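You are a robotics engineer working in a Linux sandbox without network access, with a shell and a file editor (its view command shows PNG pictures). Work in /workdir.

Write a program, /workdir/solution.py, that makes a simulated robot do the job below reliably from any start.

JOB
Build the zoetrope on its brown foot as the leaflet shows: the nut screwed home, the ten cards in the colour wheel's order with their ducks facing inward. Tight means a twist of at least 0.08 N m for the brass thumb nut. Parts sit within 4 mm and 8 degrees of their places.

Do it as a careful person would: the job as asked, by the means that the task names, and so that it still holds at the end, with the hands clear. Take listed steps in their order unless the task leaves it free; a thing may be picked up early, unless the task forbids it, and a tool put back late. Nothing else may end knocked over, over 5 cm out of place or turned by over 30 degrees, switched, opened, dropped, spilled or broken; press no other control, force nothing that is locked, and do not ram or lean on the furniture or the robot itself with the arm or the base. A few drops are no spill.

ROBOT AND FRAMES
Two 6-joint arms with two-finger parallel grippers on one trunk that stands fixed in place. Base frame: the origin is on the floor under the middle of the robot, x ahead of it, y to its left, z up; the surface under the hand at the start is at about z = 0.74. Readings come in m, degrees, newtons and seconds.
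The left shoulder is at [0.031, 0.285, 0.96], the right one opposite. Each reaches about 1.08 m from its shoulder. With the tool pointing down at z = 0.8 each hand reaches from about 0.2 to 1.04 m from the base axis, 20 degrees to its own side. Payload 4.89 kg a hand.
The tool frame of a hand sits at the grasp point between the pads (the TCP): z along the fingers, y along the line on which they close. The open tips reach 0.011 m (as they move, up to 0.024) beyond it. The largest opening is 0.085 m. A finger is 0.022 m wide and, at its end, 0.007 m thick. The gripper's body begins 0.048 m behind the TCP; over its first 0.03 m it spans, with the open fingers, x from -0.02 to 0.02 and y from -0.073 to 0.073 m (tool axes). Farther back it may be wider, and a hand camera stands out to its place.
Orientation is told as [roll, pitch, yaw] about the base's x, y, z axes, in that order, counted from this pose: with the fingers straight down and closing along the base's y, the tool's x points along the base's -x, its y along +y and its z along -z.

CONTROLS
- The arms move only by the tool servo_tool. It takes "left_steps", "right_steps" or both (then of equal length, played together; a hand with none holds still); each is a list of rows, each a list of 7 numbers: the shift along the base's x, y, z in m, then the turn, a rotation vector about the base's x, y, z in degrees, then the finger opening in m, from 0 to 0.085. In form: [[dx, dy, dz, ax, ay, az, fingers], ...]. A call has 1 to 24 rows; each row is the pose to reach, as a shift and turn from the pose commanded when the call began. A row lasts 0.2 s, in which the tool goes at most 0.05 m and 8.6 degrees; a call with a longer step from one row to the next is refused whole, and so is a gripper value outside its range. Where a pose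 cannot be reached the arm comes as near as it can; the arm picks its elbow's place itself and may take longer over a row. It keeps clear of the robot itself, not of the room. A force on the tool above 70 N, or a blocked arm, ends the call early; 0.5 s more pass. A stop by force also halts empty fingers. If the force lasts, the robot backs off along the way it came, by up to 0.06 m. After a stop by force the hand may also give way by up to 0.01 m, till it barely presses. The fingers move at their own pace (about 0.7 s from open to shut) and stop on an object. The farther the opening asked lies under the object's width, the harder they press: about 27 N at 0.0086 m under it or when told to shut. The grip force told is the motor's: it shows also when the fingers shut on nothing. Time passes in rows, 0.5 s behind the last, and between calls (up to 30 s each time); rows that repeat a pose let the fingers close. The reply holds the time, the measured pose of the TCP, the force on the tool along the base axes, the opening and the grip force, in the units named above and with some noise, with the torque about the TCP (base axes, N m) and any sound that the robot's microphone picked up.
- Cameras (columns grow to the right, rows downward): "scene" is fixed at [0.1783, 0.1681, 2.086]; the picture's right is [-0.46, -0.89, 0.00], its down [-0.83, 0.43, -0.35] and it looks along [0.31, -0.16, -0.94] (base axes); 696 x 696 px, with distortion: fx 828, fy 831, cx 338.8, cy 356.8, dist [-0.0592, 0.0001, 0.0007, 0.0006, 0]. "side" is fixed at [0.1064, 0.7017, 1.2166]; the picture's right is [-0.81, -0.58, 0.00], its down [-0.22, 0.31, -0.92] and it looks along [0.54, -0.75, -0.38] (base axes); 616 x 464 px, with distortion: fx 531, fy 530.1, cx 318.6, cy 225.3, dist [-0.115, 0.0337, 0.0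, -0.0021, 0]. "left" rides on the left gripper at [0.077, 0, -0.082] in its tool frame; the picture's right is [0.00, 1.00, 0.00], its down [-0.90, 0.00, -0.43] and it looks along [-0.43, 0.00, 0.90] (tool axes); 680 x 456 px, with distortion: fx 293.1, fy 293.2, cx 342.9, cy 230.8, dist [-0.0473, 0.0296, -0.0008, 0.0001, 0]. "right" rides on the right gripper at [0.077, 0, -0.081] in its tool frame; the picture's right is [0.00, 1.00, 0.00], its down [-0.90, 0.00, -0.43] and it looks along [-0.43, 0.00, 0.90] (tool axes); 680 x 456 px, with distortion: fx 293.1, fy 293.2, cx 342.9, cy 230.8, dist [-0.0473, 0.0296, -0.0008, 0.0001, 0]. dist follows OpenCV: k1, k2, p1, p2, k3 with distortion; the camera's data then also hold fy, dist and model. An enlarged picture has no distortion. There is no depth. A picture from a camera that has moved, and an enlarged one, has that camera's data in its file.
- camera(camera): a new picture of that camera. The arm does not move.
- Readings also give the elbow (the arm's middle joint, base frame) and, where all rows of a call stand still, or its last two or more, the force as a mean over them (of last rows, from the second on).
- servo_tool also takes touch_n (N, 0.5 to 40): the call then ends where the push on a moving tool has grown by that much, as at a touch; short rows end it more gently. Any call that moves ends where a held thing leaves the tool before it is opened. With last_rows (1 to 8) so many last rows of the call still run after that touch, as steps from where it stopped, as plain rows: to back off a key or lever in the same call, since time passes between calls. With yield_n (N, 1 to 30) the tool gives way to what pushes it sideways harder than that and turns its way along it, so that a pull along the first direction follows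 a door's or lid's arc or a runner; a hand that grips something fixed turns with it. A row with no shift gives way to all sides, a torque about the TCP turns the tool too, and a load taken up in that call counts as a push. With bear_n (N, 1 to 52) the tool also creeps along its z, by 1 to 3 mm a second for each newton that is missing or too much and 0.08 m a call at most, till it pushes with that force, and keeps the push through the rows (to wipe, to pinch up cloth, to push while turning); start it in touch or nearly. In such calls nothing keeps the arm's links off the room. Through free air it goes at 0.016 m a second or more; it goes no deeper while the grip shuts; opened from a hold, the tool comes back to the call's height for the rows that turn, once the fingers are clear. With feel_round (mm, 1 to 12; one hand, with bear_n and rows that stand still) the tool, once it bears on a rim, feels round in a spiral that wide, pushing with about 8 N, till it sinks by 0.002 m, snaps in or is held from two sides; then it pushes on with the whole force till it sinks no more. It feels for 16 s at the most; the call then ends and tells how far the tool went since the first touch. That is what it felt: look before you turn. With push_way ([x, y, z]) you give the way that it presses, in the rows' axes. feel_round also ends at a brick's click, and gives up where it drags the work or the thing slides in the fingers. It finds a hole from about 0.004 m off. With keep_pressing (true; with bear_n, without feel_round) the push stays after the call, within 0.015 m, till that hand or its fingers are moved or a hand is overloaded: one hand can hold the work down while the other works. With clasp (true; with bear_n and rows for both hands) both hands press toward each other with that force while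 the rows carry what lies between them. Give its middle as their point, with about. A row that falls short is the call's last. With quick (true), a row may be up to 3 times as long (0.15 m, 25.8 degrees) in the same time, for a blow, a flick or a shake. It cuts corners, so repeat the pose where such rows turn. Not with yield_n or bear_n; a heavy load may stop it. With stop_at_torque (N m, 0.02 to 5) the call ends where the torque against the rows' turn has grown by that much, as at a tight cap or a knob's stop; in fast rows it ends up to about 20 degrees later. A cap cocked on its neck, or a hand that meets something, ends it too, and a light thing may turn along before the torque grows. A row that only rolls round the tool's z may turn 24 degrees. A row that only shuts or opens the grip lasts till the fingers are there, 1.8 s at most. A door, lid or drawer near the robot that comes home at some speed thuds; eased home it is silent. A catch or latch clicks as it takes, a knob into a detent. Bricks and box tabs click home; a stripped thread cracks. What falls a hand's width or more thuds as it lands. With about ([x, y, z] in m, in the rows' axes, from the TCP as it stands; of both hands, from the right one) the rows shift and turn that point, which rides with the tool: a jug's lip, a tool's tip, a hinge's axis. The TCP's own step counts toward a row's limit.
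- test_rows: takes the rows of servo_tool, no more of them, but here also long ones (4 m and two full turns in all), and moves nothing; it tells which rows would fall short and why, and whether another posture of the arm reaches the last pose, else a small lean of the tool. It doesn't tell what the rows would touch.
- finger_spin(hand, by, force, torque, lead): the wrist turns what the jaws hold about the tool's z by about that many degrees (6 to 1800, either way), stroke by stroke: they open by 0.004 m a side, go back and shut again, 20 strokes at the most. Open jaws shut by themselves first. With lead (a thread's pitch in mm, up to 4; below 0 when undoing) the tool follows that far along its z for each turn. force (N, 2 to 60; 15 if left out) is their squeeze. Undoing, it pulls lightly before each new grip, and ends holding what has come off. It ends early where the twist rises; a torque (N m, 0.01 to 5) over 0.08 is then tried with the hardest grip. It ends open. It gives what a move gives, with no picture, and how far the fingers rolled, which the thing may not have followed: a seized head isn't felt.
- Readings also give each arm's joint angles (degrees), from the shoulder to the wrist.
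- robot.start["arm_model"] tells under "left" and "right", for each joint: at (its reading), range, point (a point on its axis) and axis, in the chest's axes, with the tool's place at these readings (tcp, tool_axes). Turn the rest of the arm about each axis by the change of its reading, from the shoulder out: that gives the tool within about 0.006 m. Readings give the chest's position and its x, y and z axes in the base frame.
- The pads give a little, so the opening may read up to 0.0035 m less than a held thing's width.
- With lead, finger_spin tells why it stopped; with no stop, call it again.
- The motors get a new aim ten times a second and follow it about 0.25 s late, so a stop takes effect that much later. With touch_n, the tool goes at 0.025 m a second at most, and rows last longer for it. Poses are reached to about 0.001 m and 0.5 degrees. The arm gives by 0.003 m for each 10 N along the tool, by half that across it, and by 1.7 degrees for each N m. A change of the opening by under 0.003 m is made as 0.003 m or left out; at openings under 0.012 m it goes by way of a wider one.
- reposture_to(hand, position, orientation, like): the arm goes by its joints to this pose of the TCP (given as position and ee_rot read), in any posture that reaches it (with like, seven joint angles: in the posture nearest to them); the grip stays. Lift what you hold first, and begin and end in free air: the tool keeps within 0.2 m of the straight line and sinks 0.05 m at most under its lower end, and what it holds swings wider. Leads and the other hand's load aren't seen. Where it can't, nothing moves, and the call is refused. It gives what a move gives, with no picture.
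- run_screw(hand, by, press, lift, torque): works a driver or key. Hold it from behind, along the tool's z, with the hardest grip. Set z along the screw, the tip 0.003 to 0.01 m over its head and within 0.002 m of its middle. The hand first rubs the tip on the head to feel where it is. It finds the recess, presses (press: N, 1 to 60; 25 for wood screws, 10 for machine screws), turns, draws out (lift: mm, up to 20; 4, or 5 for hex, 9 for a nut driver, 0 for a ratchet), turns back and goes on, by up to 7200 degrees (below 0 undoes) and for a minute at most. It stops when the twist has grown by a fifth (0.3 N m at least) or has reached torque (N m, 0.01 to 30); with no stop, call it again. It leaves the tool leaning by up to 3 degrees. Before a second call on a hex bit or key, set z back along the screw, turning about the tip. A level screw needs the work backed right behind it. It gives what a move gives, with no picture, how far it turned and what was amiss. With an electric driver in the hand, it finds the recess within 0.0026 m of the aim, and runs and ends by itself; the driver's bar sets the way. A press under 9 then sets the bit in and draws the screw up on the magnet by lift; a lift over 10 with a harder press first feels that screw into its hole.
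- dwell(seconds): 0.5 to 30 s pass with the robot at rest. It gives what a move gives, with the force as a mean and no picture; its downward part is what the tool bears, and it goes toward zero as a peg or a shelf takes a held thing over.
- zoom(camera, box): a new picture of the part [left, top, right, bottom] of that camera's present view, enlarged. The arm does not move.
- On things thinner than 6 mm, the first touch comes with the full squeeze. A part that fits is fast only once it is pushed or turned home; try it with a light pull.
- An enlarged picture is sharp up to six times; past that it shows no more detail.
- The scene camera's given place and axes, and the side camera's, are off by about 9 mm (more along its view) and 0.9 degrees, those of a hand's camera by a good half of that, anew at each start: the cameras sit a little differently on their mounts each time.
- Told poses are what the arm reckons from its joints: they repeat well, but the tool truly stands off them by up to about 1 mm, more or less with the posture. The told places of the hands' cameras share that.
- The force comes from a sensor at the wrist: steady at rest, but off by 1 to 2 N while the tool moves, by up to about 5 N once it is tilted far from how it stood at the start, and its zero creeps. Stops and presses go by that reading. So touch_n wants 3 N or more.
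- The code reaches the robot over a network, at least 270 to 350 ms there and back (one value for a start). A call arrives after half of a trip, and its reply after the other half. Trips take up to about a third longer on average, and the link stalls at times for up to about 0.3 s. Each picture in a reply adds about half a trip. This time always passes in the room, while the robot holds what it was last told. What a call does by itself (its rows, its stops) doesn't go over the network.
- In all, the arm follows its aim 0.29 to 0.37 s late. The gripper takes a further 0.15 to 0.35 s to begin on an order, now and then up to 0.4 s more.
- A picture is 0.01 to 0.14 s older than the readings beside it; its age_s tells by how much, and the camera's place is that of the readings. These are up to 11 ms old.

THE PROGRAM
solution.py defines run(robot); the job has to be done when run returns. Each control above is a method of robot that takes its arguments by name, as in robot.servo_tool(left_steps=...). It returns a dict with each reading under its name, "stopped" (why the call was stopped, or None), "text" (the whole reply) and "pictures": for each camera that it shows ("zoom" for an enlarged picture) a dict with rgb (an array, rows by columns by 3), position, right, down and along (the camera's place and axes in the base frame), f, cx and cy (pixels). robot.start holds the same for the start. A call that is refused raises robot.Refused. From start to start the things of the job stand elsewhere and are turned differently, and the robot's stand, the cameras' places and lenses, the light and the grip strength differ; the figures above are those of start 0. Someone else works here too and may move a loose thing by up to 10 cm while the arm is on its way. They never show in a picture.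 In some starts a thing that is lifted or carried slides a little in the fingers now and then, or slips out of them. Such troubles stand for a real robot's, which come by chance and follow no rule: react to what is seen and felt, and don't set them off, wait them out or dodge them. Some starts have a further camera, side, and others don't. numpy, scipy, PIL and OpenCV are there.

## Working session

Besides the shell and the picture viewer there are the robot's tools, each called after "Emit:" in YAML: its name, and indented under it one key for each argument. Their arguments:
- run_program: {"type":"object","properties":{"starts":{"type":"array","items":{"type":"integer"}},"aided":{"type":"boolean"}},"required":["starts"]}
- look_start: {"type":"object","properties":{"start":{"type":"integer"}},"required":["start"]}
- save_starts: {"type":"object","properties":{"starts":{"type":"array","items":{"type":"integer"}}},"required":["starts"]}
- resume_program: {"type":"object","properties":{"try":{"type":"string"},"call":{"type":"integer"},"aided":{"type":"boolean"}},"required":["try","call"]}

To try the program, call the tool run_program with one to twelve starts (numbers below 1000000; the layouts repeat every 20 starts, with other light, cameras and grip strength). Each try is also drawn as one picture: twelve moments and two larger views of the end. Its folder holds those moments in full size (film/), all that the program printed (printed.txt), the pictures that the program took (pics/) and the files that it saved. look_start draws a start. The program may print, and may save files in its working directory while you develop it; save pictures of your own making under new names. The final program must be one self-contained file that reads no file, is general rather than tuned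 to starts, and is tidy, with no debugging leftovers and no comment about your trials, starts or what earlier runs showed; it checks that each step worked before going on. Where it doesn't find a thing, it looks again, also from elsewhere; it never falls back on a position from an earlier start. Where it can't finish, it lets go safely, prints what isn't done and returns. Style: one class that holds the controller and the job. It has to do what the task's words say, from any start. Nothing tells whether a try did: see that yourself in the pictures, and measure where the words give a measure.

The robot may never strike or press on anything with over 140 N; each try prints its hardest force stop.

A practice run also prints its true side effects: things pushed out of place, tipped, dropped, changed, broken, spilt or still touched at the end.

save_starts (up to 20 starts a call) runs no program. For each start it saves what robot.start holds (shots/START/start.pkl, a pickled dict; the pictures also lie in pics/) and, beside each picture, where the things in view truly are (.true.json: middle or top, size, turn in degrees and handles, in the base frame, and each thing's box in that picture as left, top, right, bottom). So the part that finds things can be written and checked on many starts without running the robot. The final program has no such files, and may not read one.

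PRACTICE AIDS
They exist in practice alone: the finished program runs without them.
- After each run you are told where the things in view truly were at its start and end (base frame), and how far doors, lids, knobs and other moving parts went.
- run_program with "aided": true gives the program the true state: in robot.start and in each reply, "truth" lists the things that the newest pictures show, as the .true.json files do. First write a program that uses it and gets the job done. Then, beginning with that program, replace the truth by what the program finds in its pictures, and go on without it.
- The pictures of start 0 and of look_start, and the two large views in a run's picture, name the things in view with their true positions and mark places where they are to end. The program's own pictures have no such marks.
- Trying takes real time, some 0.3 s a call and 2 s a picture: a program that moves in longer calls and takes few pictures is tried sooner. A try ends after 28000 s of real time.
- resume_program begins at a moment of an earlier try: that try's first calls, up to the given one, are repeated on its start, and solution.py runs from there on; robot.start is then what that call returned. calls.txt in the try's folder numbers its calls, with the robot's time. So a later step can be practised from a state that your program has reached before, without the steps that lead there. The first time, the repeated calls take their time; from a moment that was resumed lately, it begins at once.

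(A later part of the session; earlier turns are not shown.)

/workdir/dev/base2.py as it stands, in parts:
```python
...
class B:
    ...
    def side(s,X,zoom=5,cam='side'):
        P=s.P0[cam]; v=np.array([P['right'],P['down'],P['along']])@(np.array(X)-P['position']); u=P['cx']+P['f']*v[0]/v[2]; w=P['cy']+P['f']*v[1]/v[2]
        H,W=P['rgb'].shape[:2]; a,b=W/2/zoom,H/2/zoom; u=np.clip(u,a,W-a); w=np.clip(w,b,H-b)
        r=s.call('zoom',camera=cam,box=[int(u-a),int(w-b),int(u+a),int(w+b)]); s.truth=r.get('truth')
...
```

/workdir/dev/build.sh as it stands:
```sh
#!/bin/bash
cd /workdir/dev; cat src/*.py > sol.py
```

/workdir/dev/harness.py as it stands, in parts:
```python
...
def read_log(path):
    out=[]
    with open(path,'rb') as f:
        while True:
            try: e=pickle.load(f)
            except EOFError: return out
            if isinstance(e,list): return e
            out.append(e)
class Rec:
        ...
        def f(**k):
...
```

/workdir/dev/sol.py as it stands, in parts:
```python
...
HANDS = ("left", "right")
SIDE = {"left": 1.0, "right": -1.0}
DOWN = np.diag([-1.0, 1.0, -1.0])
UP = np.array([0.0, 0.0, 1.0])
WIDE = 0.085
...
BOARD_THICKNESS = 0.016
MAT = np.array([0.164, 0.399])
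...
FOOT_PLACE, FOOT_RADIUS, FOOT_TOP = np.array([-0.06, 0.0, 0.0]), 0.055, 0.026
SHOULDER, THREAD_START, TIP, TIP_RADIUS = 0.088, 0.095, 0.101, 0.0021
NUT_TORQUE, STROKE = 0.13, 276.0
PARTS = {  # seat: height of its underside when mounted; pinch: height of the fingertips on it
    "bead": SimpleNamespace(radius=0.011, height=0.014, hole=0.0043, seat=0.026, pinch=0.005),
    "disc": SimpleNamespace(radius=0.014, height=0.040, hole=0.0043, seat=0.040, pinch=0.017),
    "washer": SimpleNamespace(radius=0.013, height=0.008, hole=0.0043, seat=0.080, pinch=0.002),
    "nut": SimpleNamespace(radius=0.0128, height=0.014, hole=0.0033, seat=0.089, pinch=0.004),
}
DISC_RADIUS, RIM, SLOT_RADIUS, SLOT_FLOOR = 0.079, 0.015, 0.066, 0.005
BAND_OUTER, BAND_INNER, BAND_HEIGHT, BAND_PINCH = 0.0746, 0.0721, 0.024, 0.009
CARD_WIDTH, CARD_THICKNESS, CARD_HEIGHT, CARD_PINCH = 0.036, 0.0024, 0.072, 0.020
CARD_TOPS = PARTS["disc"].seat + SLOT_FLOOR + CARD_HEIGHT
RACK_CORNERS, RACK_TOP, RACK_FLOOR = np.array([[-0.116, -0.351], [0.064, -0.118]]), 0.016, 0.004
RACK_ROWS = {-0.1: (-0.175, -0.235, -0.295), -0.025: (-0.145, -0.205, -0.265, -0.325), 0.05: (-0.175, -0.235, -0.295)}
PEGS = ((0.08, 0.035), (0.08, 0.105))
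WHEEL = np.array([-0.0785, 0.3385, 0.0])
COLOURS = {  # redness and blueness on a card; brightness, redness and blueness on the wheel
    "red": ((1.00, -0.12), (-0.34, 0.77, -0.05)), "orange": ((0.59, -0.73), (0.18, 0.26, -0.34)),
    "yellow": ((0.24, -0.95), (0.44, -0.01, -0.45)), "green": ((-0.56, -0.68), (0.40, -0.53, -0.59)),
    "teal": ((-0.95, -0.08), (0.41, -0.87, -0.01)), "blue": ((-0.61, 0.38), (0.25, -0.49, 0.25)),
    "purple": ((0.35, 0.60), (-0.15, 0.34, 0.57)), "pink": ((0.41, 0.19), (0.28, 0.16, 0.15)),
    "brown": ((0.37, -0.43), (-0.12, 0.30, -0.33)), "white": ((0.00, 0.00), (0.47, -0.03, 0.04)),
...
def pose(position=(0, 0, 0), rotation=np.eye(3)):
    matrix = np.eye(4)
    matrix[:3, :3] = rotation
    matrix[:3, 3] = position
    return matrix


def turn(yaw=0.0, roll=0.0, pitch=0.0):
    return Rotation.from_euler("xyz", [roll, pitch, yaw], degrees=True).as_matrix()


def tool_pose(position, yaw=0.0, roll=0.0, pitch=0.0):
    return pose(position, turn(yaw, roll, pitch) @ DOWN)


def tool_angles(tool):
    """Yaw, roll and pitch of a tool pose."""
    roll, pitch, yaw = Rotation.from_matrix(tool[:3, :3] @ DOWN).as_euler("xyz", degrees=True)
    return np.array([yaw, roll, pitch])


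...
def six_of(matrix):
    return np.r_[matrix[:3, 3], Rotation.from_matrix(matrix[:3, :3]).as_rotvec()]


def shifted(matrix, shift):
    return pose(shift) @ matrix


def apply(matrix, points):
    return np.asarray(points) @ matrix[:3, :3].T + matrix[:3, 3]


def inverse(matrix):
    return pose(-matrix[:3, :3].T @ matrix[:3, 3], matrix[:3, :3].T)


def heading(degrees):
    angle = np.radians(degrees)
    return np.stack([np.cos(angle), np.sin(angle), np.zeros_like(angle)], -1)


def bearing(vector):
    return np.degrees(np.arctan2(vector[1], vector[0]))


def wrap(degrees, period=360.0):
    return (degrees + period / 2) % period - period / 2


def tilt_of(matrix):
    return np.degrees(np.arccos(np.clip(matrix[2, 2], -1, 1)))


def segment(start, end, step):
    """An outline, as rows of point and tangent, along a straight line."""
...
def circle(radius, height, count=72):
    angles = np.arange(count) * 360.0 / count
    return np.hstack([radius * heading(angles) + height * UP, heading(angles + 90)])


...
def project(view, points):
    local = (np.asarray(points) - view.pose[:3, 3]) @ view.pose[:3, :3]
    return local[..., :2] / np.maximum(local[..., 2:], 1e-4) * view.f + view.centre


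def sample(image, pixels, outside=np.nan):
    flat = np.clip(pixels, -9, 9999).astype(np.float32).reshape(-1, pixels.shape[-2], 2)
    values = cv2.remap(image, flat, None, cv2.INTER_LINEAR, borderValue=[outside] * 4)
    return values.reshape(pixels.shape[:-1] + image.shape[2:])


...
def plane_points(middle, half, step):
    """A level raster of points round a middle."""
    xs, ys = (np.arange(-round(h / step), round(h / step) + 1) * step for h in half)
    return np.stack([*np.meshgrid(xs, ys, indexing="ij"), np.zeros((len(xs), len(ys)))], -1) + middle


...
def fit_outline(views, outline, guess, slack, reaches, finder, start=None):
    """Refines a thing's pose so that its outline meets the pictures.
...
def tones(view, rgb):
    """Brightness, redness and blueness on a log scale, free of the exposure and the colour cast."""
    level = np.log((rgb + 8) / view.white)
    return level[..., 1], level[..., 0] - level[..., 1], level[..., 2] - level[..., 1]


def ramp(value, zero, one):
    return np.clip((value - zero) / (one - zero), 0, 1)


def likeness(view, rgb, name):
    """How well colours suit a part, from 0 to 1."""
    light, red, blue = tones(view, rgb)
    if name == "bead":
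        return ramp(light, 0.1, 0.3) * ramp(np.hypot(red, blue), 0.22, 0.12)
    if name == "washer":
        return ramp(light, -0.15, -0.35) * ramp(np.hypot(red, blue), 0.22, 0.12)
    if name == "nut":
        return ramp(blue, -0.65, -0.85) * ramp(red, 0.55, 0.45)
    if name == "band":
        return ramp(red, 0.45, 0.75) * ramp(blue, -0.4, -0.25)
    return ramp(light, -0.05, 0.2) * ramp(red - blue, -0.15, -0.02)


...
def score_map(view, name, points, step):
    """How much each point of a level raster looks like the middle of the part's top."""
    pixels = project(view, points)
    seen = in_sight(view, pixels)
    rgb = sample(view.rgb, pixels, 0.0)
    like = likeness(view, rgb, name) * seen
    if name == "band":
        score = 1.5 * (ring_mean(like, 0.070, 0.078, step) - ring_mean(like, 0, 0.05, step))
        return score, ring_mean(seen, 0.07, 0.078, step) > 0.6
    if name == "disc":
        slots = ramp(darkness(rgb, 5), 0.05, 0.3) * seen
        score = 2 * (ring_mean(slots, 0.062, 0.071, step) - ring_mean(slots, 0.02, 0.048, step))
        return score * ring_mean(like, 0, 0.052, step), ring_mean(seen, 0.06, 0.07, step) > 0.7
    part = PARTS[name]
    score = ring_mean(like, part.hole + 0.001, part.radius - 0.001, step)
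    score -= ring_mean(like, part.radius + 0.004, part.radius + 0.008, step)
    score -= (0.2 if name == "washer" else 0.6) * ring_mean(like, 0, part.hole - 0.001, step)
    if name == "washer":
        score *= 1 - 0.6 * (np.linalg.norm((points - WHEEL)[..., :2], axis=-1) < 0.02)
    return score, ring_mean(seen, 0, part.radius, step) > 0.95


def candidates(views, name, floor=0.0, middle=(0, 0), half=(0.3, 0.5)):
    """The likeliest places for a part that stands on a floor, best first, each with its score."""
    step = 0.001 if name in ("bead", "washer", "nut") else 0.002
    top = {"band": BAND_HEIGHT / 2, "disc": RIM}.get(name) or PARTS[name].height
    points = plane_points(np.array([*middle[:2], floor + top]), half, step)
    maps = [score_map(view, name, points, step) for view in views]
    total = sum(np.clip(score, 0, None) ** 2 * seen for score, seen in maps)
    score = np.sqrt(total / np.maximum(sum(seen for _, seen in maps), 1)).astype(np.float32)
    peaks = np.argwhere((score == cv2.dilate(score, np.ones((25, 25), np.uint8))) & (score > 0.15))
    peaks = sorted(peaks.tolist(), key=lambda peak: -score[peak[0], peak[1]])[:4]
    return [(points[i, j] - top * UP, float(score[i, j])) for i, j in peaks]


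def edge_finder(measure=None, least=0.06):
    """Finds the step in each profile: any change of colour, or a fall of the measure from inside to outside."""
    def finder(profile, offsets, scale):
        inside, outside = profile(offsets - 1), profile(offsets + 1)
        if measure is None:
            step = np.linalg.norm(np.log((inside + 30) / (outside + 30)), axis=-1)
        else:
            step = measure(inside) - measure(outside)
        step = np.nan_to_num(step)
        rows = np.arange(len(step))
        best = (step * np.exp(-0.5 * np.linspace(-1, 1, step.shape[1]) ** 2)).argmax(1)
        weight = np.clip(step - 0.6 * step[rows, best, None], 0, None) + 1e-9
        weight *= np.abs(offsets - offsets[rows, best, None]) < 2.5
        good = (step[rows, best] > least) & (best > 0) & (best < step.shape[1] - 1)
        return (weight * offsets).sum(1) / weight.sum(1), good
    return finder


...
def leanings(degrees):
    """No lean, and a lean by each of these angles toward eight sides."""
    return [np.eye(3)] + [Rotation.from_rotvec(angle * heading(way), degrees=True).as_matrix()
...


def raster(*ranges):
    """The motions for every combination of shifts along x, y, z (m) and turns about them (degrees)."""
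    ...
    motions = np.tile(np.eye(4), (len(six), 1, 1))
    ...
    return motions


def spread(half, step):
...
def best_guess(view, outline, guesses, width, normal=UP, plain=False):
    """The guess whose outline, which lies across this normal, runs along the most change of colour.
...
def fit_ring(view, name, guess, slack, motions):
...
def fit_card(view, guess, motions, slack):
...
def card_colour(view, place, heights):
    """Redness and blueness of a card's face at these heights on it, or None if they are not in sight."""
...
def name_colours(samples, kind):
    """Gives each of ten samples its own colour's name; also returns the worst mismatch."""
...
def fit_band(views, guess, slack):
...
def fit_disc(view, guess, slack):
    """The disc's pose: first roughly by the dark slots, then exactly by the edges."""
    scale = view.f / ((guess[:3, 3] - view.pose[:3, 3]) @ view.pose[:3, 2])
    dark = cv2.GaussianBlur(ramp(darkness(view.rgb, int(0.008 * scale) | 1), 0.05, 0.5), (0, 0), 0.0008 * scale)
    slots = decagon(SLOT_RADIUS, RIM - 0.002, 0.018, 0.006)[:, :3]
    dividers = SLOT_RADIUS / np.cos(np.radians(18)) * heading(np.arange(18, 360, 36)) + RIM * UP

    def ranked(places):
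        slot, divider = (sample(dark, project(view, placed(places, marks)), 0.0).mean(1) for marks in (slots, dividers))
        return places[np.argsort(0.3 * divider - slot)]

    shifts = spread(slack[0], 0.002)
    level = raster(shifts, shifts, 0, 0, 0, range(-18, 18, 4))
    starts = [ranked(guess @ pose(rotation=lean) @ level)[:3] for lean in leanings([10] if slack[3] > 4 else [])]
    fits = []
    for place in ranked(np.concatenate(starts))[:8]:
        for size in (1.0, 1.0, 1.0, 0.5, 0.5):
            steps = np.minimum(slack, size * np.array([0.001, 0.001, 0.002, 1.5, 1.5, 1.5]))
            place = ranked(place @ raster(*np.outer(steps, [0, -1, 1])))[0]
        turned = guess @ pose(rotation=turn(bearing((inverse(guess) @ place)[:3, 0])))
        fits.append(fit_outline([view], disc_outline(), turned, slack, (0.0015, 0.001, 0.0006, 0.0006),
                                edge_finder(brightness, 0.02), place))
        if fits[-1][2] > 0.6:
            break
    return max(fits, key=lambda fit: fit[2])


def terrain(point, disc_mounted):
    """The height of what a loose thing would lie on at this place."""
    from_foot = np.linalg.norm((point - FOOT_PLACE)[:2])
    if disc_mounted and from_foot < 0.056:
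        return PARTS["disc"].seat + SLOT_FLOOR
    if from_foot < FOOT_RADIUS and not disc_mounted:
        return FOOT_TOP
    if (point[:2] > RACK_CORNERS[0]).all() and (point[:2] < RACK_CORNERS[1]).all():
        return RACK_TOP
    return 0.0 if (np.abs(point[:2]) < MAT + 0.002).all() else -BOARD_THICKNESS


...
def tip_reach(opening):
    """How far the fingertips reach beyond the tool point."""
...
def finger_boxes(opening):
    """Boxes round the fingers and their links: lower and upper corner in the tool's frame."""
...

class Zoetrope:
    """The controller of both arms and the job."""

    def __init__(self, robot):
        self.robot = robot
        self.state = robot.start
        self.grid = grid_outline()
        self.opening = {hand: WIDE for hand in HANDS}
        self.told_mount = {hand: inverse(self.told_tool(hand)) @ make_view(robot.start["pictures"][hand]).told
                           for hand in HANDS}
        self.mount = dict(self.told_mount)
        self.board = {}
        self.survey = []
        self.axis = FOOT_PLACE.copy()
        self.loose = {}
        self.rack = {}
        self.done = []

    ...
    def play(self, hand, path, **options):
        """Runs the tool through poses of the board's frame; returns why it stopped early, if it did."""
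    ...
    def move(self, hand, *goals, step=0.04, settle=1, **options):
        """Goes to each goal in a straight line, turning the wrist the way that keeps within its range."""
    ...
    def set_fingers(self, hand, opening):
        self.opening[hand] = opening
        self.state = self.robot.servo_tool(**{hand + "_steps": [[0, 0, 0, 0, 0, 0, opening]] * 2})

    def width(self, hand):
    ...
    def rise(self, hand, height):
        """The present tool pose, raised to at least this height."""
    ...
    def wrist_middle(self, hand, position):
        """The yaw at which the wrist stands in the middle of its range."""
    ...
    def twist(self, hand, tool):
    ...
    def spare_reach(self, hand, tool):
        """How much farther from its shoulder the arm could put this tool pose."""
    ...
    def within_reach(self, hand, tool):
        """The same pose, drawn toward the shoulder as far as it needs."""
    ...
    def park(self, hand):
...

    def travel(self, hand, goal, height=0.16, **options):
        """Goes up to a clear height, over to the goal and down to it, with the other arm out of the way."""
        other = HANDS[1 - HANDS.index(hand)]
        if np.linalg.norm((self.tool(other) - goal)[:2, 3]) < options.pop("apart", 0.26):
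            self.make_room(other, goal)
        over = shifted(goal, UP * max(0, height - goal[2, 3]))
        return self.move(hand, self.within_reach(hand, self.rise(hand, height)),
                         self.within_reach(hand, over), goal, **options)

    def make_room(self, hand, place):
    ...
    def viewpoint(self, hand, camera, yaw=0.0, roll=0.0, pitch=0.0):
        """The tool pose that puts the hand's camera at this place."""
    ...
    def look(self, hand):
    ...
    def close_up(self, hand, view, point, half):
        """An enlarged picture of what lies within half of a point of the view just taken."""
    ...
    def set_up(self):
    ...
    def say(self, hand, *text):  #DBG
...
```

View /workdir/dev/m.jpg

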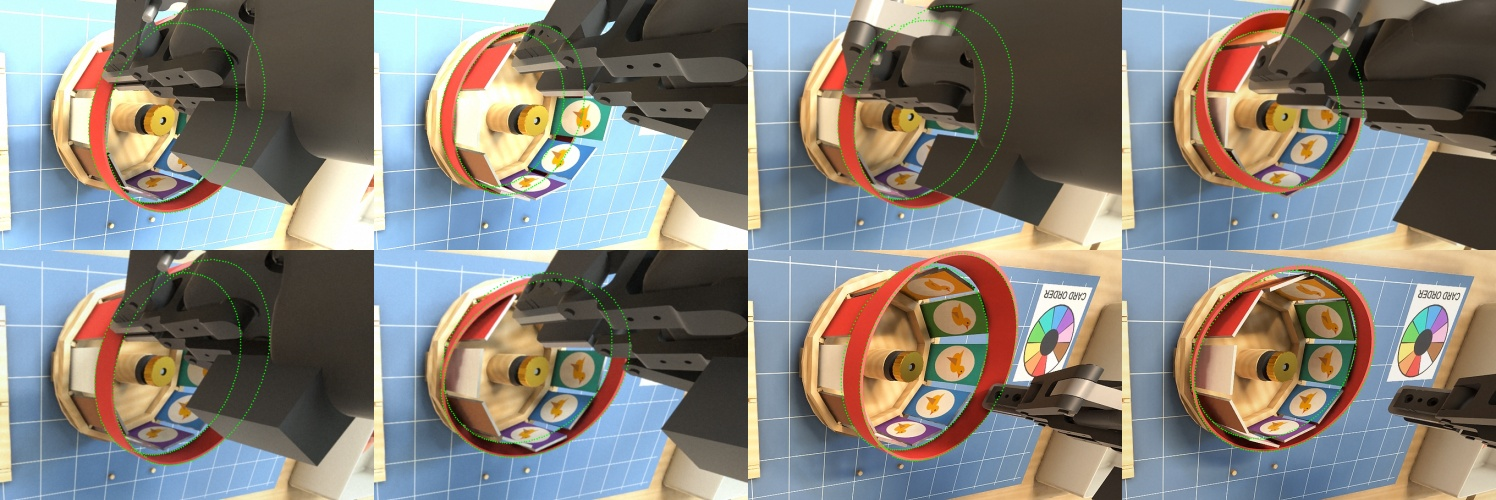

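```bash
cd /workdir/dev; cp -r src src_old; python - <<'E'
p='src/a_head.py'; s=open(p).read()
s=s.replace('radius=0.0128','radius=0.0123').replace('NUT_TORQUE, STROKE = 0.13, 276.0','NUT_TORQUE, STROKE = 0.12, 276.0')
s=s.replace('0.036, 0.0024, 0.072, 0.020','0.036, 0.0024, 0.072, 0.030')
s=s.replace('''CARD_TOPS = PARTS["disc"].seat + SLOT_FLOOR + CARD_HEIGHT
''','''DRUM = PARTS["disc"].seat
BAND_SEAT, CARD_TOPS = DRUM + RIM, DRUM + SLOT_FLOOR + CARD_HEIGHT
STATION = -90.0  # the bearing from the spindle at which the cards are put in
''')
open(p,'w').write(s)
p='src/a_parts.py'; s=open(p).read()
s=s.replace('''        return ramp(light, -0.15, -0.35) * ramp(np.hypot(red, blue), 0.22, 0.12)''','''        return (0.6 + 0.4 * ramp(light, -0.1, -0.3)) * ramp(np.hypot(red, blue), 0.22, 0.12)''')
a=s.index('def candidates'); b=s.index('def edge_finder')
s=s[:a]+'''def terrain(points, with_disc):
    """The height of what a loose thing would lie on at each of these places."""
    flat = points[..., :2]
    floor = np.where((np.abs(flat) < MAT + 0.002).all(-1), 0.0, -BOARD_THICKNESS)
    floor[((flat > RACK_CORNERS[0]) & (flat < RACK_CORNERS[1])).all(-1)] = RACK_TOP
    floor[np.linalg.norm(flat - FOOT_PLACE[:2], axis=-1) < FOOT_RADIUS] = DRUM + SLOT_FLOOR if with_disc else FOOT_TOP
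    return floor


def candidates(views, name, with_disc, middle=(0, 0), half=(0.3, 0.5)):
    """The likeliest places for a part, best first."""
    step = 0.002 if name in ("band", "disc") else 0.001
    top = {"band": BAND_HEIGHT / 2, "disc": RIM}.get(name) or PARTS[name].height
    points = plane_points(np.array([*middle[:2], top]), half, step)
    floors = terrain(points, with_disc)
    score = np.zeros(floors.shape, np.float32)
    for floor in np.unique(floors):
        maps = [score_map(view, name, points + floor * UP, step) for view in views]
        total = sum(np.clip(score, 0, None) ** 2 * seen for score, seen in maps)
        score[floors == floor] = np.sqrt(total / np.maximum(sum(seen for _, seen in maps), 1))[floors == floor]
    peaks = np.argwhere((score == cv2.dilate(score, np.ones((25, 25), np.uint8))) & (score > 0.15))
    peaks = sorted(peaks.tolist(), key=lambda peak: -score[peak[0], peak[1]])
    print('   cand', name, [((points[i, j][:2] * 1000).round().tolist(), floors[i, j], round(float(score[i, j]), 2)) for i, j in peaks[:3]])  #DBG
    return [points[i, j] + (floors[i, j] - top) * UP for i, j in peaks]


'''+s[b:]
s=s[:s.index('\n\ndef terrain(point, disc_mounted)')]
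s=s.replace('''        score *= 1 - 0.6 * (np.linalg.norm((points - WHEEL)[..., :2], axis=-1) < 0.02)''','''        score *= 1 - 0.6 * (np.linalg.norm((points - WHEEL)[..., :2], axis=-1) < 0.02)''')
open(p,'w').write(s)
p='src/b_robot.py'; s=open(p).read()
s=s.replace('''        self.board = {}
''','''        self.board = {}
        self.held = {hand: None for hand in HANDS}
''')
s=s.replace('''        self.state = self.robot.servo_tool(**{hand + "_steps": [[0, 0, 0, 0, 0, 0, opening]] * 2})
''','''        self.held[hand] = None
        self.state = self.robot.servo_tool(**{hand + "_steps": [[0, 0, 0, 0, 0, 0, opening]] * 2})
''')
open(p,'w').write(s)
E
cat > src/c_job.py <<'E'

    # ------------------------------------------------------------ finding things

    def sweep(self):
        """Fresh views of the whole board and the table round it."""
        self.survey = []
        for hand in HANDS:
            self.opening[hand] = WIDE
            for x, y in ((0.09, 0.22), (0.06, 0.04), (-0.1, 0.08), (-0.1, 0.3)):
                self.travel(hand, self.within_reach(hand, tool_pose([x, y * SIDE[hand], 0.23])))
                self.survey.append(self.look(hand))
        self.take_stock()

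    def take_stock(self):
        """Notes where the loose parts seem to lie, so as to keep clear of them."""
        self.likely = {name: candidates(self.survey, name, "disc" in self.done)[:3]
                       for name in (*PARTS, "band") if name not in self.done}
        self.loose = {name: pose(points[0]) for name, points in self.likely.items() if points}

    def fit_part(self, hand, view, name, point):
        if name == "band":
            return fit_band([view], pose(point), [0.01, 0.01, 0.008, 8, 8, 1e-3])
        if name == "disc":
            return fit_disc(self.close_up(hand, view, point, 0.1), pose(point), [0.015, 0.015, 0.008, 8, 8, 20])
        shifts = spread(0.004, 0.001)
        return fit_ring(self.close_up(hand, view, point, 0.03), name, pose(point),
                        [0.003, 0.003, 0.0002, 0.1, 0.1, 1e-3], raster(shifts, shifts, 0, 0, 0, 0))

    def measure(self, hand, name, near):
        """The pose of a loose part that the hand's camera sees at a place or in its neighbourhood, or None."""
        view = self.look(hand)
        fits = [self.fit_part(hand, view, name, near)]
        if fits[0][2] < 0.7:
            fits += [self.fit_part(hand, view, name, point)
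                     for point in candidates([view], name, "disc" in self.done, near, (0.2, 0.2))[:2]]
        place, _, share = best_of(fits)
        self.say(hand, 'measure', name, (place[:3, 3] * 1000).round(1), 'tilt %.1f share %.2f' % (tilt_of(place), share), np.round([f[2] for f in fits], 2))  #DBG
        return place if share > 0.42 else None

    def find(self, name):
        """Looks closely at the likely places of a part; surveys the board afresh if it is at none."""
        for attempt in range(3):
            if attempt:
                self.sweep()
            for point in self.likely[name][:3 if attempt else 1]:
                hand = "left" if point[1] > 0 else "right"
                self.opening[hand] = WIDE
                self.travel(hand, self.within_reach(hand, tool_pose([*point[:2] + [0.02, 0], 0.16])))
                place = self.measure(hand, name, point)
                if place is not None:
                    return place
        raise RuntimeError(f"the {name} was not found")

    def look_down_axis(self, hand, height, pitch=0.0):
        """A view from straight over the spindle."""
        def strain(tool):
            return (abs(tool_angles(tool)[0] - now) + 1e4 * max(0, 0.02 - self.spare_reach(hand, tool))
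                    + 1e3 * (self.twist(hand, tool) > 160))

        now = tool_angles(self.tool(hand))[0]
        self.opening[hand] = WIDE
        self.travel(hand, min((self.viewpoint(hand, self.axis + height * UP, yaw, 0, pitch)
                               for yaw in range(-150, 151, 15)), key=strain), settle=2)
        return self.look(hand)

    def view_spindle(self, hand):
        """Measures where the spindle stands; returns the view down it and a close-up."""
        view = self.look_down_axis(hand, 0.235)
        near = self.close_up(hand, view, self.axis + TIP * UP, 0.022)
        rim, shifts = circle(TIP_RADIUS, 0, 36), spread(0.003, 0.0002)
        start = best_guess(near, rim, pose(FOOT_PLACE + TIP * UP) @ raster(shifts, shifts, 0, 0, 0, 0), 0.0003)
        tip, _, share = fit_outline([near], rim, start, [0.001, 0.001, 1e-5, 0.01, 0.01, 0.01], (0.0004, 0.0003),
                                    edge_finder(least=0.02))
        self.say(hand, 'spindle', (tip[:3, 3] * 1000).round(2), 'share %.2f' % share)  #DBG
        if share > 0.35:
            self.axis = tip[:3, 3] * [1, 1, 0]
        return view, near

    def watch_from(self, hand):
        """A view down on the drum from a hand's own side."""
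        self.opening[hand] = WIDE
        camera = self.axis + [-0.02, 0.2 * SIDE[hand], 0.33]
        self.travel(hand, self.within_reach(hand, self.viewpoint(hand, camera, 0, -20 * SIDE[hand], 0)),
                    settle=3, apart=0.15)
        return self.look(hand)

    # ------------------------------------------------------------ picking things up

    def obstacles(self, skip):
        """Points on everything that stands on or beside the board."""
        def wall(points, top):
            return np.vstack([points * [1, 1, 0] + z * UP for z in np.arange(top, -0.017, -0.012)])

        def post(place, radius, top):
            return wall(circle(radius, 0, int(radius * 900) + 6)[:, :3] + place, top)

        rack = plane_points(np.r_[RACK_CORNERS.mean(0), RACK_TOP], np.ptp(RACK_CORNERS, axis=0) / 2, 0.008)
        points = [rack.reshape(-1, 3), post(self.axis, FOOT_RADIUS, FOOT_TOP), post(self.axis, 0.066, 0.01),
                  post(self.axis, 0.004, TIP), wall(segment((-0.2, 0.445, 0), (0.2, 0.445, 0), 0.01)[:, :3], 0.08)]
        points += [post(np.r_[peg, 0], 0.003, 0.008) for peg in PEGS]
        points += [wall(apply(place, segment((-0.018, 0, 0), (0.018, 0, 0), 0.006)[:, :3]), RACK_FLOOR + CARD_HEIGHT)
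                   for colour, place in self.rack.items() if colour not in (*self.done, skip)]
        points += [segment((0.19 + 0.577 * z, -0.21, z), (0.19 + 0.577 * z, 0.21, z), 0.01)[:, :3]
                   for z in np.arange(0, 0.24, 0.012)]
        if "disc" in self.done:
            points += [post(self.axis, radius, DRUM + RIM) for radius in (0.057, DISC_RADIUS)]
            points.append(post(self.axis, PARTS["disc"].radius, SHOULDER))
        if any(colour in self.done for colour in COLOURS):
            points.append(post(self.axis, SLOT_RADIUS + 0.002, CARD_TOPS))
        for name, place in self.loose.items():
            if name in ("band", "disc") and name not in (*self.done, skip):
                points.append(post(place[:3, 3], DISC_RADIUS, BAND_HEIGHT + 0.012))
            if name in PARTS and name not in (*self.done, skip):
                points.append(post(place[:3, 3], PARTS[name].radius, place[2, 3] + PARTS[name].height))
        return np.vstack(points)

    def clearance(self, hand, tool, opening, points):
        """The least distance from the gripper and its camera to any of these points."""
        camera = self.mount[hand][:3, 3]
        boxes = np.array(finger_boxes(opening) + [[(-0.042, -0.05, -0.2), (0.042, 0.05, -0.075)],
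                                                  [camera - (0.04, 0.025, 0.03), camera + (0.022, 0.025, 0.016)]])
        local = apply(inverse(tool), points)[:, None]
        return np.linalg.norm(np.maximum(np.maximum(boxes[:, 0] - local, local - boxes[:, 1]), 0), axis=-1).min()

    def plan_grip(self, name, place):
        """The hand and tool pose that take a part with the most room and reach to spare."""
        options, opening = grips(name, place), opening_for(name)
        points = self.obstacles(name)
        points = points[np.argsort(np.linalg.norm(points - place[:3, 3], axis=1))[:2500]]
        best = (np.inf, None, None)
        for hand in HANDS:
            for tool, cost in options:
                hover = shifted(tool, 0.06 * UP)
                spare = min(self.spare_reach(hand, tool), self.spare_reach(hand, hover))
                cost += 0.003 * self.twist(hand, tool) + 10 * max(0, 0.05 - spare) - 3 * SIDE[hand] * place[1, 3]
                if spare < 0.01 or self.twist(hand, tool) > 150 or abs(tool_angles(tool)[0]) > 165 or cost > best[0]:
                    continue
                cost += 300 * max(0, 0.012 - self.clearance(hand, tool, opening, points))
                sight = np.linspace(apply(tool, [0, 0, 0.012]), apply(hover, self.mount[hand][:3, 3]), 16)
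                cost += 100 * max(0, 0.016 - np.linalg.norm(points[:, None] - sight, axis=-1).min())
                best = min(best, (cost, hand, tool), key=lambda option: option[0])
        if best[1] is None:
            raise RuntimeError(f"the {name} lies out of reach")
        print('plan', name, best[1], tool_angles(best[2]).round(), 'cost %.2f clear %.1f spare %.0f' % (best[0], 1000 * self.clearance(best[1], best[2], opening, points), 1000 * self.spare_reach(best[1], best[2])))  #DBG
        return best[1:]

    def holds(self, hand, name):
        return max(thickness_of(name) - 0.0045, 0.001) < self.width(hand) < thickness_of(name) + 0.003

    def carried(self, hand):
        """The pose of the thing in a hand."""
        return self.tool(hand) @ self.held[hand]

    def grip(self, hand, name, place, tool):
        """Feels its way down to the tool pose and shuts the fingers; False, and backs off, if that takes nothing."""
        self.move(hand, tool @ pose([0, 0, -0.035]), settle=0)
        if not self.move(hand, tool, step=0.005, touch_n=5) and self.tool(hand)[2, 3] > tool[2, 3] + 0.0006:
            self.move(hand, tool, touch_n=5)
        if np.linalg.norm((self.tool(hand) - tool)[:3, 3]) < 0.003:
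            self.set_fingers(hand, 0.0)
            self.say(hand, 'gripped', name)  #DBG
            if self.holds(hand, name):
                self.held[hand] = inverse(self.tool(hand)) @ place
                return True
            self.set_fingers(hand, opening_for(name))
        self.move(hand, tool @ pose([0, 0, -0.05]))
        return False

    def pick(self, name, caught=None):
        """Takes a loose part, or one that is caught at a known place; returns the hand that holds it, or None."""
        place = self.find(name) if caught is None else caught
        for _ in range(4):
            hand, tool = self.plan_grip(name, place)
            self.opening[hand] = opening_for(name)
            self.travel(hand, shifted(tool, 0.06 * UP), max(0.16, tool[2, 3] + 0.06), settle=2)
            seen = self.measure(hand, name, place[:3, 3]) if caught is None else caught
            if seen is None:
                return None
            shift, place = (seen - place)[:3, 3], seen
            if np.linalg.norm(shift) < 0.004:
                if not self.grip(hand, name, place, shifted(tool, shift * [1, 1, 0.5])):
                    return None
                self.move(hand, shifted(self.tool(hand), 0.025 * UP), step=0.008, settle=0)
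                return hand
        return None

    def bring(self, hand, held, goal, drop=0.006, tolerance=0.0004, **options):
        """Brings a pose that rides with the tool down to a goal in steps, each correcting what the last one missed."""
        for rest in (drop, drop / 2, 0, 0, 0):
            target = shifted(goal, rest * UP)
            here = self.tool(hand)
            miss = (target - here @ held)[:3, 3]
            if rest == 0 and np.hypot(*miss[:2]) < tolerance and abs(miss[2]) < 0.001:
                break
            wanted = target @ inverse(held)
            if np.linalg.norm(six_of(inverse(here) @ wanted)[3:]) < np.radians(0.7):
                wanted = shifted(here, miss)
            if self.move(hand, wanted, settle=2, **options):
                return False
        self.say(hand, 'brought', ((self.tool(hand) @ held - goal)[:3, 3] * 1000).round(2))  #DBG
        return True

    def level_goal(self, hand, position):
        """A level pose there for a held round part, turned so that the arm is at ease."""
        def strain(goal):
            tool = goal @ inverse(self.held[hand])
            return 0.002 * self.twist(hand, tool) - 10 * min(self.spare_reach(hand, tool), 0.05)

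        return min((pose(position, turn(yaw)) for yaw in range(0, 360, 5)), key=strain)

    def lay_down(self, hand):
        """Sets what a hand holds on the freest spot of the mat; returns that spot."""
        spots = plane_points(np.array([-0.02, 0.1 * SIDE[hand], 0]), (0.1, 0.14), 0.02).reshape(-1, 3)
        spot = spots[np.linalg.norm((spots[:, None] - self.obstacles(None))[..., :2], axis=-1).min(1).argmax()]
        tool = shifted(self.tool(hand), spot - self.carried(hand)[:3, 3])
        self.travel(hand, self.within_reach(hand, shifted(tool, 0.04 * UP)), tool[2, 3] + 0.14)
        self.move(hand, shifted(self.tool(hand), -0.041 * UP), step=0.004, touch_n=4)
        self.set_fingers(hand, self.width(hand) + 0.016)
        self.move(hand, shifted(self.tool(hand), 0.05 * UP))
        return spot

    # ------------------------------------------------------------ parts on the spindle

    def measure_held(self, hand, name):
        """Finds where a ring or the disc sits in the fingers now."""
        view = self.look(hand)
        guess = view.tool @ self.held[hand]
        if name == "disc":
            place, _, share = best_of([fit_disc(view, shifted(guess, -down * UP), [0.005, 0.005, 0.005, 5, 5, 20])
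                                       for down in (0, 0.012)])
        else:
            near, shifts = self.close_up(hand, view, apply(guess, PARTS[name].height * UP), 0.03), spread(0.01, 0.001)
            place, _, share = fit_ring(near, name, guess, [0.005, 0.0004, 0.005, 0.5, 10, 1e-3],
                                       raster(shifts, 0, shifts, 0, spread(20, 5), 0))
        self.say(hand, 'held', name, (six_of(inverse(guess) @ place) * [1e3, 1e3, 1e3, 57.3, 57.3, 57.3]).round(1), 'share %.2f' % share)  #DBG
        if share > 0.3:
            self.held[hand] = inverse(view.tool) @ place

    def put_on_spindle(self, hand, name):
        """Lowers a held part down the spindle and lets go of it there, unless it is lost on the way."""
        def underside():
            return self.carried(hand)[2, 3]

        def go_to(height, step, **options):
            self.move(hand, shifted(self.tool(hand), (height - underside()) * UP), step=step, **options)

        self.held[hand] = between_pads(self.held[hand])
        lowest, passed = (THREAD_START, THREAD_START + 0.0025) if name == "nut" else (PARTS[name].seat, SHOULDER - 0.004)
        for _ in range(4):
            tool = self.level_goal(hand, self.axis + (TIP + 0.02) * UP) @ inverse(self.held[hand])
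            self.travel(hand, tool, tool[2, 3], settle=2)
            if not self.holds(hand, name):
                break
            self.measure_held(hand, name)
            goal = pose(self.axis + (TIP + 0.002) * UP, turn(bearing(self.carried(hand)[:3, 0])))
            if self.bring(hand, self.held[hand], goal, touch_n=4):
                go_to(max(lowest - 0.001, SHOULDER - 0.007), 0.0015, touch_n=4)
                if underside() > passed and self.holds(hand, name):
                    self.play(hand, [self.tool(hand)] * 3, bear_n=5, feel_round=2, push_way=[0, 0, -1])
                    self.say(hand, 'felt %.1f' % (underside() * 1000))  #DBG
            if not self.holds(hand, name):
                break
            if underside() < passed:
                palm = apply(self.tool(hand), [0, 0, -0.044])[2]
                go_to(max(lowest + 0.0005, underside() + TIP - palm), 0.004, touch_n=4)
                self.say(hand, 'lowered %.1f' % (underside() * 1000))  #DBG
                break
            go_to(TIP + 0.02, 0.01)
        else:
            raise RuntimeError(f"the {name} would not go on the spindle")
        self.set_fingers(hand, opening_for(name))
        self.move(hand, self.rise(hand, TIP + 0.04), step=0.02, settle=0)

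    def height_on_spindle(self, hand, name):
        """How high a part's underside is on the spindle, or None if it is not on it."""
        part = PARTS[name]
        view, near = self.view_spindle(hand)
        guess = pose(self.axis + part.seat * UP)
        if name == "disc":
            place, _, share = best_of([fit_disc(view, shifted(guess, up * UP), [0.002, 0.002, 0.01, 1, 1, 20])
                                       for up in (0, 0.015, 0.03, 0.045)])
        else:
            rim, heights = circle(part.radius, part.height), np.arange(-0.002, TIP + 0.002 - part.seat, 0.001)
            start = best_guess(near, rim, guess @ raster(0, 0, heights, 0, 0, 0), 0.0006)
            place, _, share = fit_outline([near], rim, start, [0.001, 0.001, 0.004, 0.1, 0.1, 1e-3], (0.001, 0.0005),
                                          edge_finder())
            face = project(near, apply(place, circle(0.7 * part.radius, part.height)[:, :3]))
            share *= likeness(near, sample(near.rgb, face[None], 0.0), name).mean() > 0.25
        self.say(hand, 'on spindle', name, (place[:3, 3] * 1000).round(1), 'tilt %.1f share %.2f' % (tilt_of(place), share))  #DBG
        return place[2, 3] if share > 0.35 else None

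    def mount_part(self, name):
        """Puts a part on the spindle, again if it is lost or caught; returns the hand that did it."""
        caught = None
        for _ in range(6):
            hand = self.pick(name, caught)
            if hand is None:
                continue
            self.put_on_spindle(hand, name)
            height = self.height_on_spindle(hand, name)
            if height is not None and height < (THREAD_START if name == "nut" else PARTS[name].seat) + 0.0035:
                return hand
            caught = None if height is None else pose(self.axis + height * UP)
        raise RuntimeError(f"the {name} could not be mounted")

    def roll(self, hand, degrees, **options):
        """Turns the tool about its own axis."""
        here, count = self.tool(hand), int(abs(degrees) / (12 if options else 22)) + 1
        path = [here @ pose(rotation=turn(angle)) for angle in np.linspace(0, degrees, count + 1)[1:]]
        return self.play(hand, path, **options)

    def tighten(self, hand, zero):
        """Turns the gripped nut on in small steps, bearing down so that the foot stays; True once it is tight."""
        twists = [0.0] * 3
        while len(twists) < 40 and (len(twists) < 14 or np.mean(twists[-6:]) > 0.03):
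            self.play(hand, [self.tool(hand) @ pose(rotation=turn(1.7))] * 3, bear_n=8)
            twists.append(self.state[hand + "_ft_torque"][2] - zero)
            if np.mean(twists[-3:]) > NUT_TORQUE or twists[-1] > 1.6 * NUT_TORQUE:
                self.say(hand, 'tight', np.round(twists[3:], 2))  #DBG
                return True
        self.say(hand, 'not tight', np.round(twists[3:], 2))  #DBG
        return False

    def screw_nut(self, hand):
        """Turns the nut down stroke by stroke until it resists, then tightens it."""
        first = np.clip(self.wrist_middle(hand, self.axis), -35, 35) + STROKE / 2
        grip = tool_pose(self.axis + (THREAD_START + 0.002 + tip_reach(0)) * UP, first)
        self.opening[hand] = 0.036
        self.travel(hand, shifted(grip, 0.02 * UP), grip[2, 3] + 0.02, settle=2)
        self.look(hand)
        resists = tight = False
        for stroke in range(24):
            self.bring(hand, np.eye(4), grip, 0.0 if stroke else 0.006, 0.0007)
            zero = self.state[hand + "_ft_torque"][2]
            self.set_fingers(hand, 0.0)
            gripped = self.holds(hand, "nut")
            if gripped and resists:
                tight, resists = self.tighten(hand, zero), False
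            elif gripped:
                resists = self.roll(hand, STROKE, bear_n=5, stop_at_torque=0.06)
            self.set_fingers(hand, 0.036)
            if tight or not gripped:
                break
            self.roll(hand, tool_angles(self.tool(hand))[0] - first)
        self.move(hand, self.rise(hand, TIP + 0.045), step=0.02, settle=0)
        height = self.height_on_spindle(hand, "nut")
        if not tight or height is None or height > PARTS["nut"].seat + 0.0035:
            raise RuntimeError("the nut could not be screwed home")

    # ------------------------------------------------------------ cards

    def read_rack(self):
        """Notes which card stands where in the rack."""
        for back in (0.1, 0.085, 0.115):
            places, colours = [], []
            self.opening["right"] = WIDE
            for x, ys in RACK_ROWS.items():
                camera = np.array([x - back, RACK_CORNERS[:, 1].mean(), 0.26])
                self.travel("right", self.within_reach("right", self.viewpoint("right", camera)))
                view = self.look("right")
                places += [pose([x, y, RACK_FLOOR], turn(90)) for y in ys]
                colours += [card_colour(view, place, (0.066, 0.068, 0.07)) for place in places[len(colours):]]
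            if all(colour is not None for colour in colours):
                names, worst = name_colours(colours, 0)
                print('rack', names, round(worst, 2))  #DBG
                if worst < 0.45:
                    self.rack = dict(zip(names, places))
                    return
        raise RuntimeError("the cards were not all found in the rack")

    def read_wheel(self):
        """The colours of the wheel, clockwise."""
        radii = np.array([0.026, 0.033, 0.04])[:, None, None]
        sectors = [WHEEL + radii * heading(np.array([-8.0, 0.0, 8.0]) - 36 * k) for k in range(10)]
        for back in (0.04, 0.08, 0.0):
            self.travel("left", self.viewpoint("left", WHEEL + [-back, -0.02, 0.27]))
            view = self.look("left")
            names, worst = name_colours([tones(view, np.median(sample(view.rgb, project(view, sector), 0.0), (0, 1)))
                                         for sector in sectors], 1)
            print('wheel', names, round(worst, 2))  #DBG
            if worst < 0.45:
                return names
        raise RuntimeError("the colour wheel could not be read")

    def read_drum(self, hand):
        """Looks down into the drum; returns its pose, and the bearing and lean of each card in it by colour."""
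        view = self.look_down_axis(hand, 0.31, 12)
        near = self.close_up(hand, view, self.axis + 0.09 * UP, 0.085)
        return self.cheat_drum(hand, view, near)

    def swing(self, hand, degrees):
        """Turns the drum by the card that the hand holds in it."""
        here, pivot = self.tool(hand), pose(self.axis)
        shares = (1 - np.cos(np.linspace(0, np.pi, max(11, int(abs(degrees) / 3)))[1:])) / 2
        self.play(hand, [pivot @ pose(rotation=turn(degrees * share)) @ inverse(pivot) @ here for share in (*shares, 1)])

    def leave_card(self, hand, opening=0.013):
        self.set_fingers(hand, opening)
        self.move(hand, self.tool(hand) @ pose([0, 0, -CARD_PINCH - 0.012]), step=0.012, settle=0)

    def reseat_card(self, hand, drum, way, swing=0.0):
        """Takes a card in the drum between the pads, which leans it inward, and turns the drum by it if asked."""
        slot = slot_pose(drum, way)
        tools = [slot @ tool_pose([0, 0, CARD_HEIGHT - 0.016 + tip_reach(0)], yaw) for yaw in (0, 180)]
        tool = min(tools, key=lambda option: abs(tool_angles(option)[0] + swing / 2))
        self.opening[hand] = 0.024
        self.travel(hand, tool @ pose([0, 0, -0.03]), 0.17, settle=2)
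        self.look(hand)
        if self.bring(hand, np.eye(4), tool, 0.008, 0.0006, touch_n=4):
            self.set_fingers(hand, 0.0)
            self.say(hand, 'pinched', round(way))  #DBG
            if swing and self.holds(hand, "card"):
                self.swing(hand, swing)
        self.leave_card(hand, 0.016)

    def next_slot(self, order):
        """Notes which cards are in, and has the next one's slot near the station; returns its bearing."""
        for _ in range(5):
            drum, cards = self.read_drum("right")
            count = len(cards)
            self.done = [step for step in self.done if step not in order]
            if set(cards) != set(order[:count]) or any(abs(wrap(cards[order[k]][0] - cards[order[k + 1]][0] - 36)) > 10
                                                       for k in range(count - 1)):
                continue
            self.done += order[:count]
            if count in (0, len(order)):
                return bearing(slot_pose(drum, STATION)[:3, 3] - self.axis)
            way = cards[order[count - 1]][0]
            off = wrap(STATION - (way - 36))
            if abs(off) < 18:
                return STATION - off
            self.reseat_card("right", drum, way, np.clip(off, -90, 90))
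        raise RuntimeError("the cards in the drum are not as they should be")

    def take_card(self, colour):
        """Grips a card in the rack with the right hand."""
        place = self.rack[colour]
        tool = place @ tool_pose([0, 0, CARD_HEIGHT - CARD_PINCH + tip_reach(0)])
        self.opening["right"] = opening_for("card")
        self.travel("right", shifted(tool, 0.04 * UP), 0.155, settle=2, apart=0.15)
        self.look("right")
        if not self.grip("right", "card", place, tool):
            return False
        self.held["right"] = pose([0, 0, self.tool("right")[2, 3] - RACK_FLOOR], DOWN)
        return True

    def measure_card(self, watch):
        """Finds where the card sits in the right hand's fingers, by the left camera."""
        guess = self.carried("right")
        near = self.close_up("left", watch, apply(guess, 0.025 * UP), 0.06)
        motions = raster(spread(0.008, 0.001), 0, np.arange(-0.028, 0.01, 0.001), 0, spread(12, 2), 0)
        place, _, share = fit_card(near, guess, motions, [0.005, 0.0002, 0.02, 0.2, 8, 0.2])
        self.say("right", 'card', (six_of(inverse(guess) @ place) * [1e3, 1e3, 1e3, 57.3, 57.3, 57.3]).round(1), 'share %.2f' % share)  #DBG
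        if share > 0.4:
            self.held["right"] = inverse(self.tool("right")) @ place

    def insert_card(self, watch, way):
        """Puts the right hand's card into the slot at this bearing; returns the drum's pose, or None if it is lost."""
        hand, guess = "right", pose(self.axis + DRUM * UP, turn(way))
        outside = shifted(slot_pose(guess, way), 0.028 * UP + 0.02 * heading(way))
        for _ in range(5):
            if not self.move(hand, self.tool(hand) @ pose([0, 0, -0.016]), step=0.005, settle=0):
                tool = outside @ inverse(self.held[hand])
                self.travel(hand, tool, tool[2, 3] + 0.028, settle=2, apart=0.15)
            if not self.holds(hand, "card"):
                return None
            near = self.close_up(hand, self.look(hand), self.axis + (DRUM + RIM) * UP, 0.085)
            drum, _, share = fit_disc(near, guess, [0.0015, 0.0015, 0.0005, 0.8, 0.8, 20])
            self.say(hand, 'drum', (drum[:3, 3] * 1000).round(1), 'yaw %.1f tilt %.1f share %.2f' % (wrap(bearing(drum[:3, 0]) - way, 36), tilt_of(drum), share))  #DBG
            slot = slot_pose(drum, way)
            self.measure_card(watch)
            if self.bring(hand, self.held[hand], slot @ pose([0, 0, 0.012]), 0.008, touch_n=4):
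                self.move(hand, self.carried(hand) @ pose([0, 0, -0.0135]) @ inverse(self.held[hand]),
                          step=0.0015, touch_n=3)
            self.say(hand, 'in slot', ((inverse(slot) @ self.carried(hand))[:3, 3] * 1000).round(1))  #DBG
            if not self.holds(hand, "card"):
                return None
            if np.linalg.norm((self.carried(hand) - slot)[:3, 3]) < 0.0025:
                return drum
        raise RuntimeError("a card would not go into its slot")

    def set_card(self, colour, watch, way, last):
        """Puts the held card in and turns the next slot to the station; True if it is then seen to stand there."""
        drum = self.insert_card(watch, way)
        if drum is None:
            self.set_fingers("right", opening_for("card"))
            return False
        way = bearing(slot_pose(drum, way)[:3, 3] - self.axis)
        if not last:
            self.swing("right", STATION + 36 - way)
        place = self.carried("right")
        self.leave_card("right")
        seen = card_colour(self.close_up("left", watch, place[:3, 3], 0.06), place, (0.013, 0.015, 0.017))
        print('   seen', colour, seen, None if seen is None else np.linalg.norm(seen - COLOURS[colour][0]).round(2))  #DBG
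        return seen is not None and np.linalg.norm(seen - COLOURS[colour][0]) < 0.35

    def set_cards(self, order):
        for _ in range(8):
            way = self.next_slot(order)
            rest = [colour for colour in order if colour not in self.done]
            if not rest:
                return
            watch = self.watch_from("left")
            for colour in rest:
                if not (self.take_card(colour) and self.set_card(colour, watch, way, colour == order[-1])):
                    self.say("right", 'ANOMALY', colour)  #DBG
                    break
                self.done.append(colour)
                way = STATION
        raise RuntimeError("the cards could not all be put in")

    def straighten_cards(self, hand):
        """Leans inward every card that leans out, where it would catch the band."""
        for _ in range(4):
            drum, cards = self.read_drum(hand)
            ways = sorted(way for way, lean in cards.values() if lean > 1.2)
            for way in ways:
                self.reseat_card(hand, drum, way)
            if not ways:
                return

    # ------------------------------------------------------------ band

    def measure_band(self, hand, watch, slack):
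        """Finds where the band sits in the fingers, by both hands' cameras."""
        view = self.look(hand)
        guess = view.tool @ self.held[hand]
        place, _, share = fit_band([view, self.close_up(other_hand(hand), watch, guess[:3, 3], 0.1)], guess, slack)
        self.say(hand, 'band held', (six_of(inverse(guess) @ place) * [1e3, 1e3, 1e3, 57.3, 57.3, 57.3]).round(1), (place[:3, 3] * 1000).round(1), 'tilt %.1f share %.2f' % (tilt_of(place), share))  #DBG
        if share > 0.2:
            self.held[hand] = inverse(view.tool) @ place

    def lower_band(self, hand, watch):
        """Lowers the held band over the cards as far as the fingers can go; True if it is round them all."""
        goal = self.level_goal(hand, self.axis + (CARD_TOPS + 0.022) * UP)
        for _ in range(2):
            tool = goal @ inverse(self.held[hand])
            self.travel(hand, tool, tool[2, 3], settle=2, apart=0.1)
            if not self.holds(hand, "band"):
                return False
            self.measure_band(hand, watch, [0.01, 0.01, 0.01, 8, 8, 1e-3])
        if self.bring(hand, self.held[hand], shifted(goal, -0.019 * UP), touch_n=4):
            room = apply(self.tool(hand), [0, 0, tip_reach(0)])[2] - CARD_TOPS - 0.0015
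            self.move(hand, shifted(self.tool(hand), -room * UP), step=0.002, touch_n=3)
        if not self.holds(hand, "band"):
            return False
        self.measure_band(hand, watch, [0.003, 0.003, 0.006, 5, 5, 1e-3])
        return apply(self.carried(hand), circle(BAND_INNER, 0)[:, :3])[:, 2].max() < CARD_TOPS - 0.006

    def put_on_band(self, hand, watch):
        """Lets the held band down over the cards, unless it is lost on the way."""
        for _ in range(3):
            if self.lower_band(hand, watch) or not self.holds(hand, "band"):
                self.set_fingers(hand, 0.016)
                self.move(hand, self.rise(hand, 0.19), step=0.02)
                return
            self.move(hand, shifted(self.tool(hand), 0.04 * UP), step=0.01)
            self.make_room(hand, pose(self.axis))
            self.straighten_cards(other_hand(hand))
            watch = self.watch_from(other_hand(hand))
        raise RuntimeError("the band would not go over the cards")

    def band_on_drum(self):
        """The band's pose if it lies on the drum, at its place or caught on the cards; else None."""
        views = [self.watch_from(hand) for hand in HANDS]
        views = [self.close_up(hand, view, self.axis + 0.08 * UP, 0.11) for hand, view in zip(HANDS, views)]
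        guesses = [pose(self.axis + height * UP) for height in (BAND_SEAT, CARD_TOPS)]
        guesses += [pose(self.axis + 0.09 * UP, lean) for lean in leanings([20])]
        place, _, share = best_of([fit_band(views, guess, [0.006, 0.006, 0.01, 6, 6, 1e-3]) for guess in guesses])
        self.say("right", 'band on drum', (place[:3, 3] * 1000).round(1), 'tilt %.1f share %.2f' % (tilt_of(place), share))  #DBG
        return place if share > 0.22 else None

    def set_band(self):
        caught = None
        self.straighten_cards("right")
        for _ in range(6):
            hand = self.pick("band", caught)
            if hand is None:
                continue
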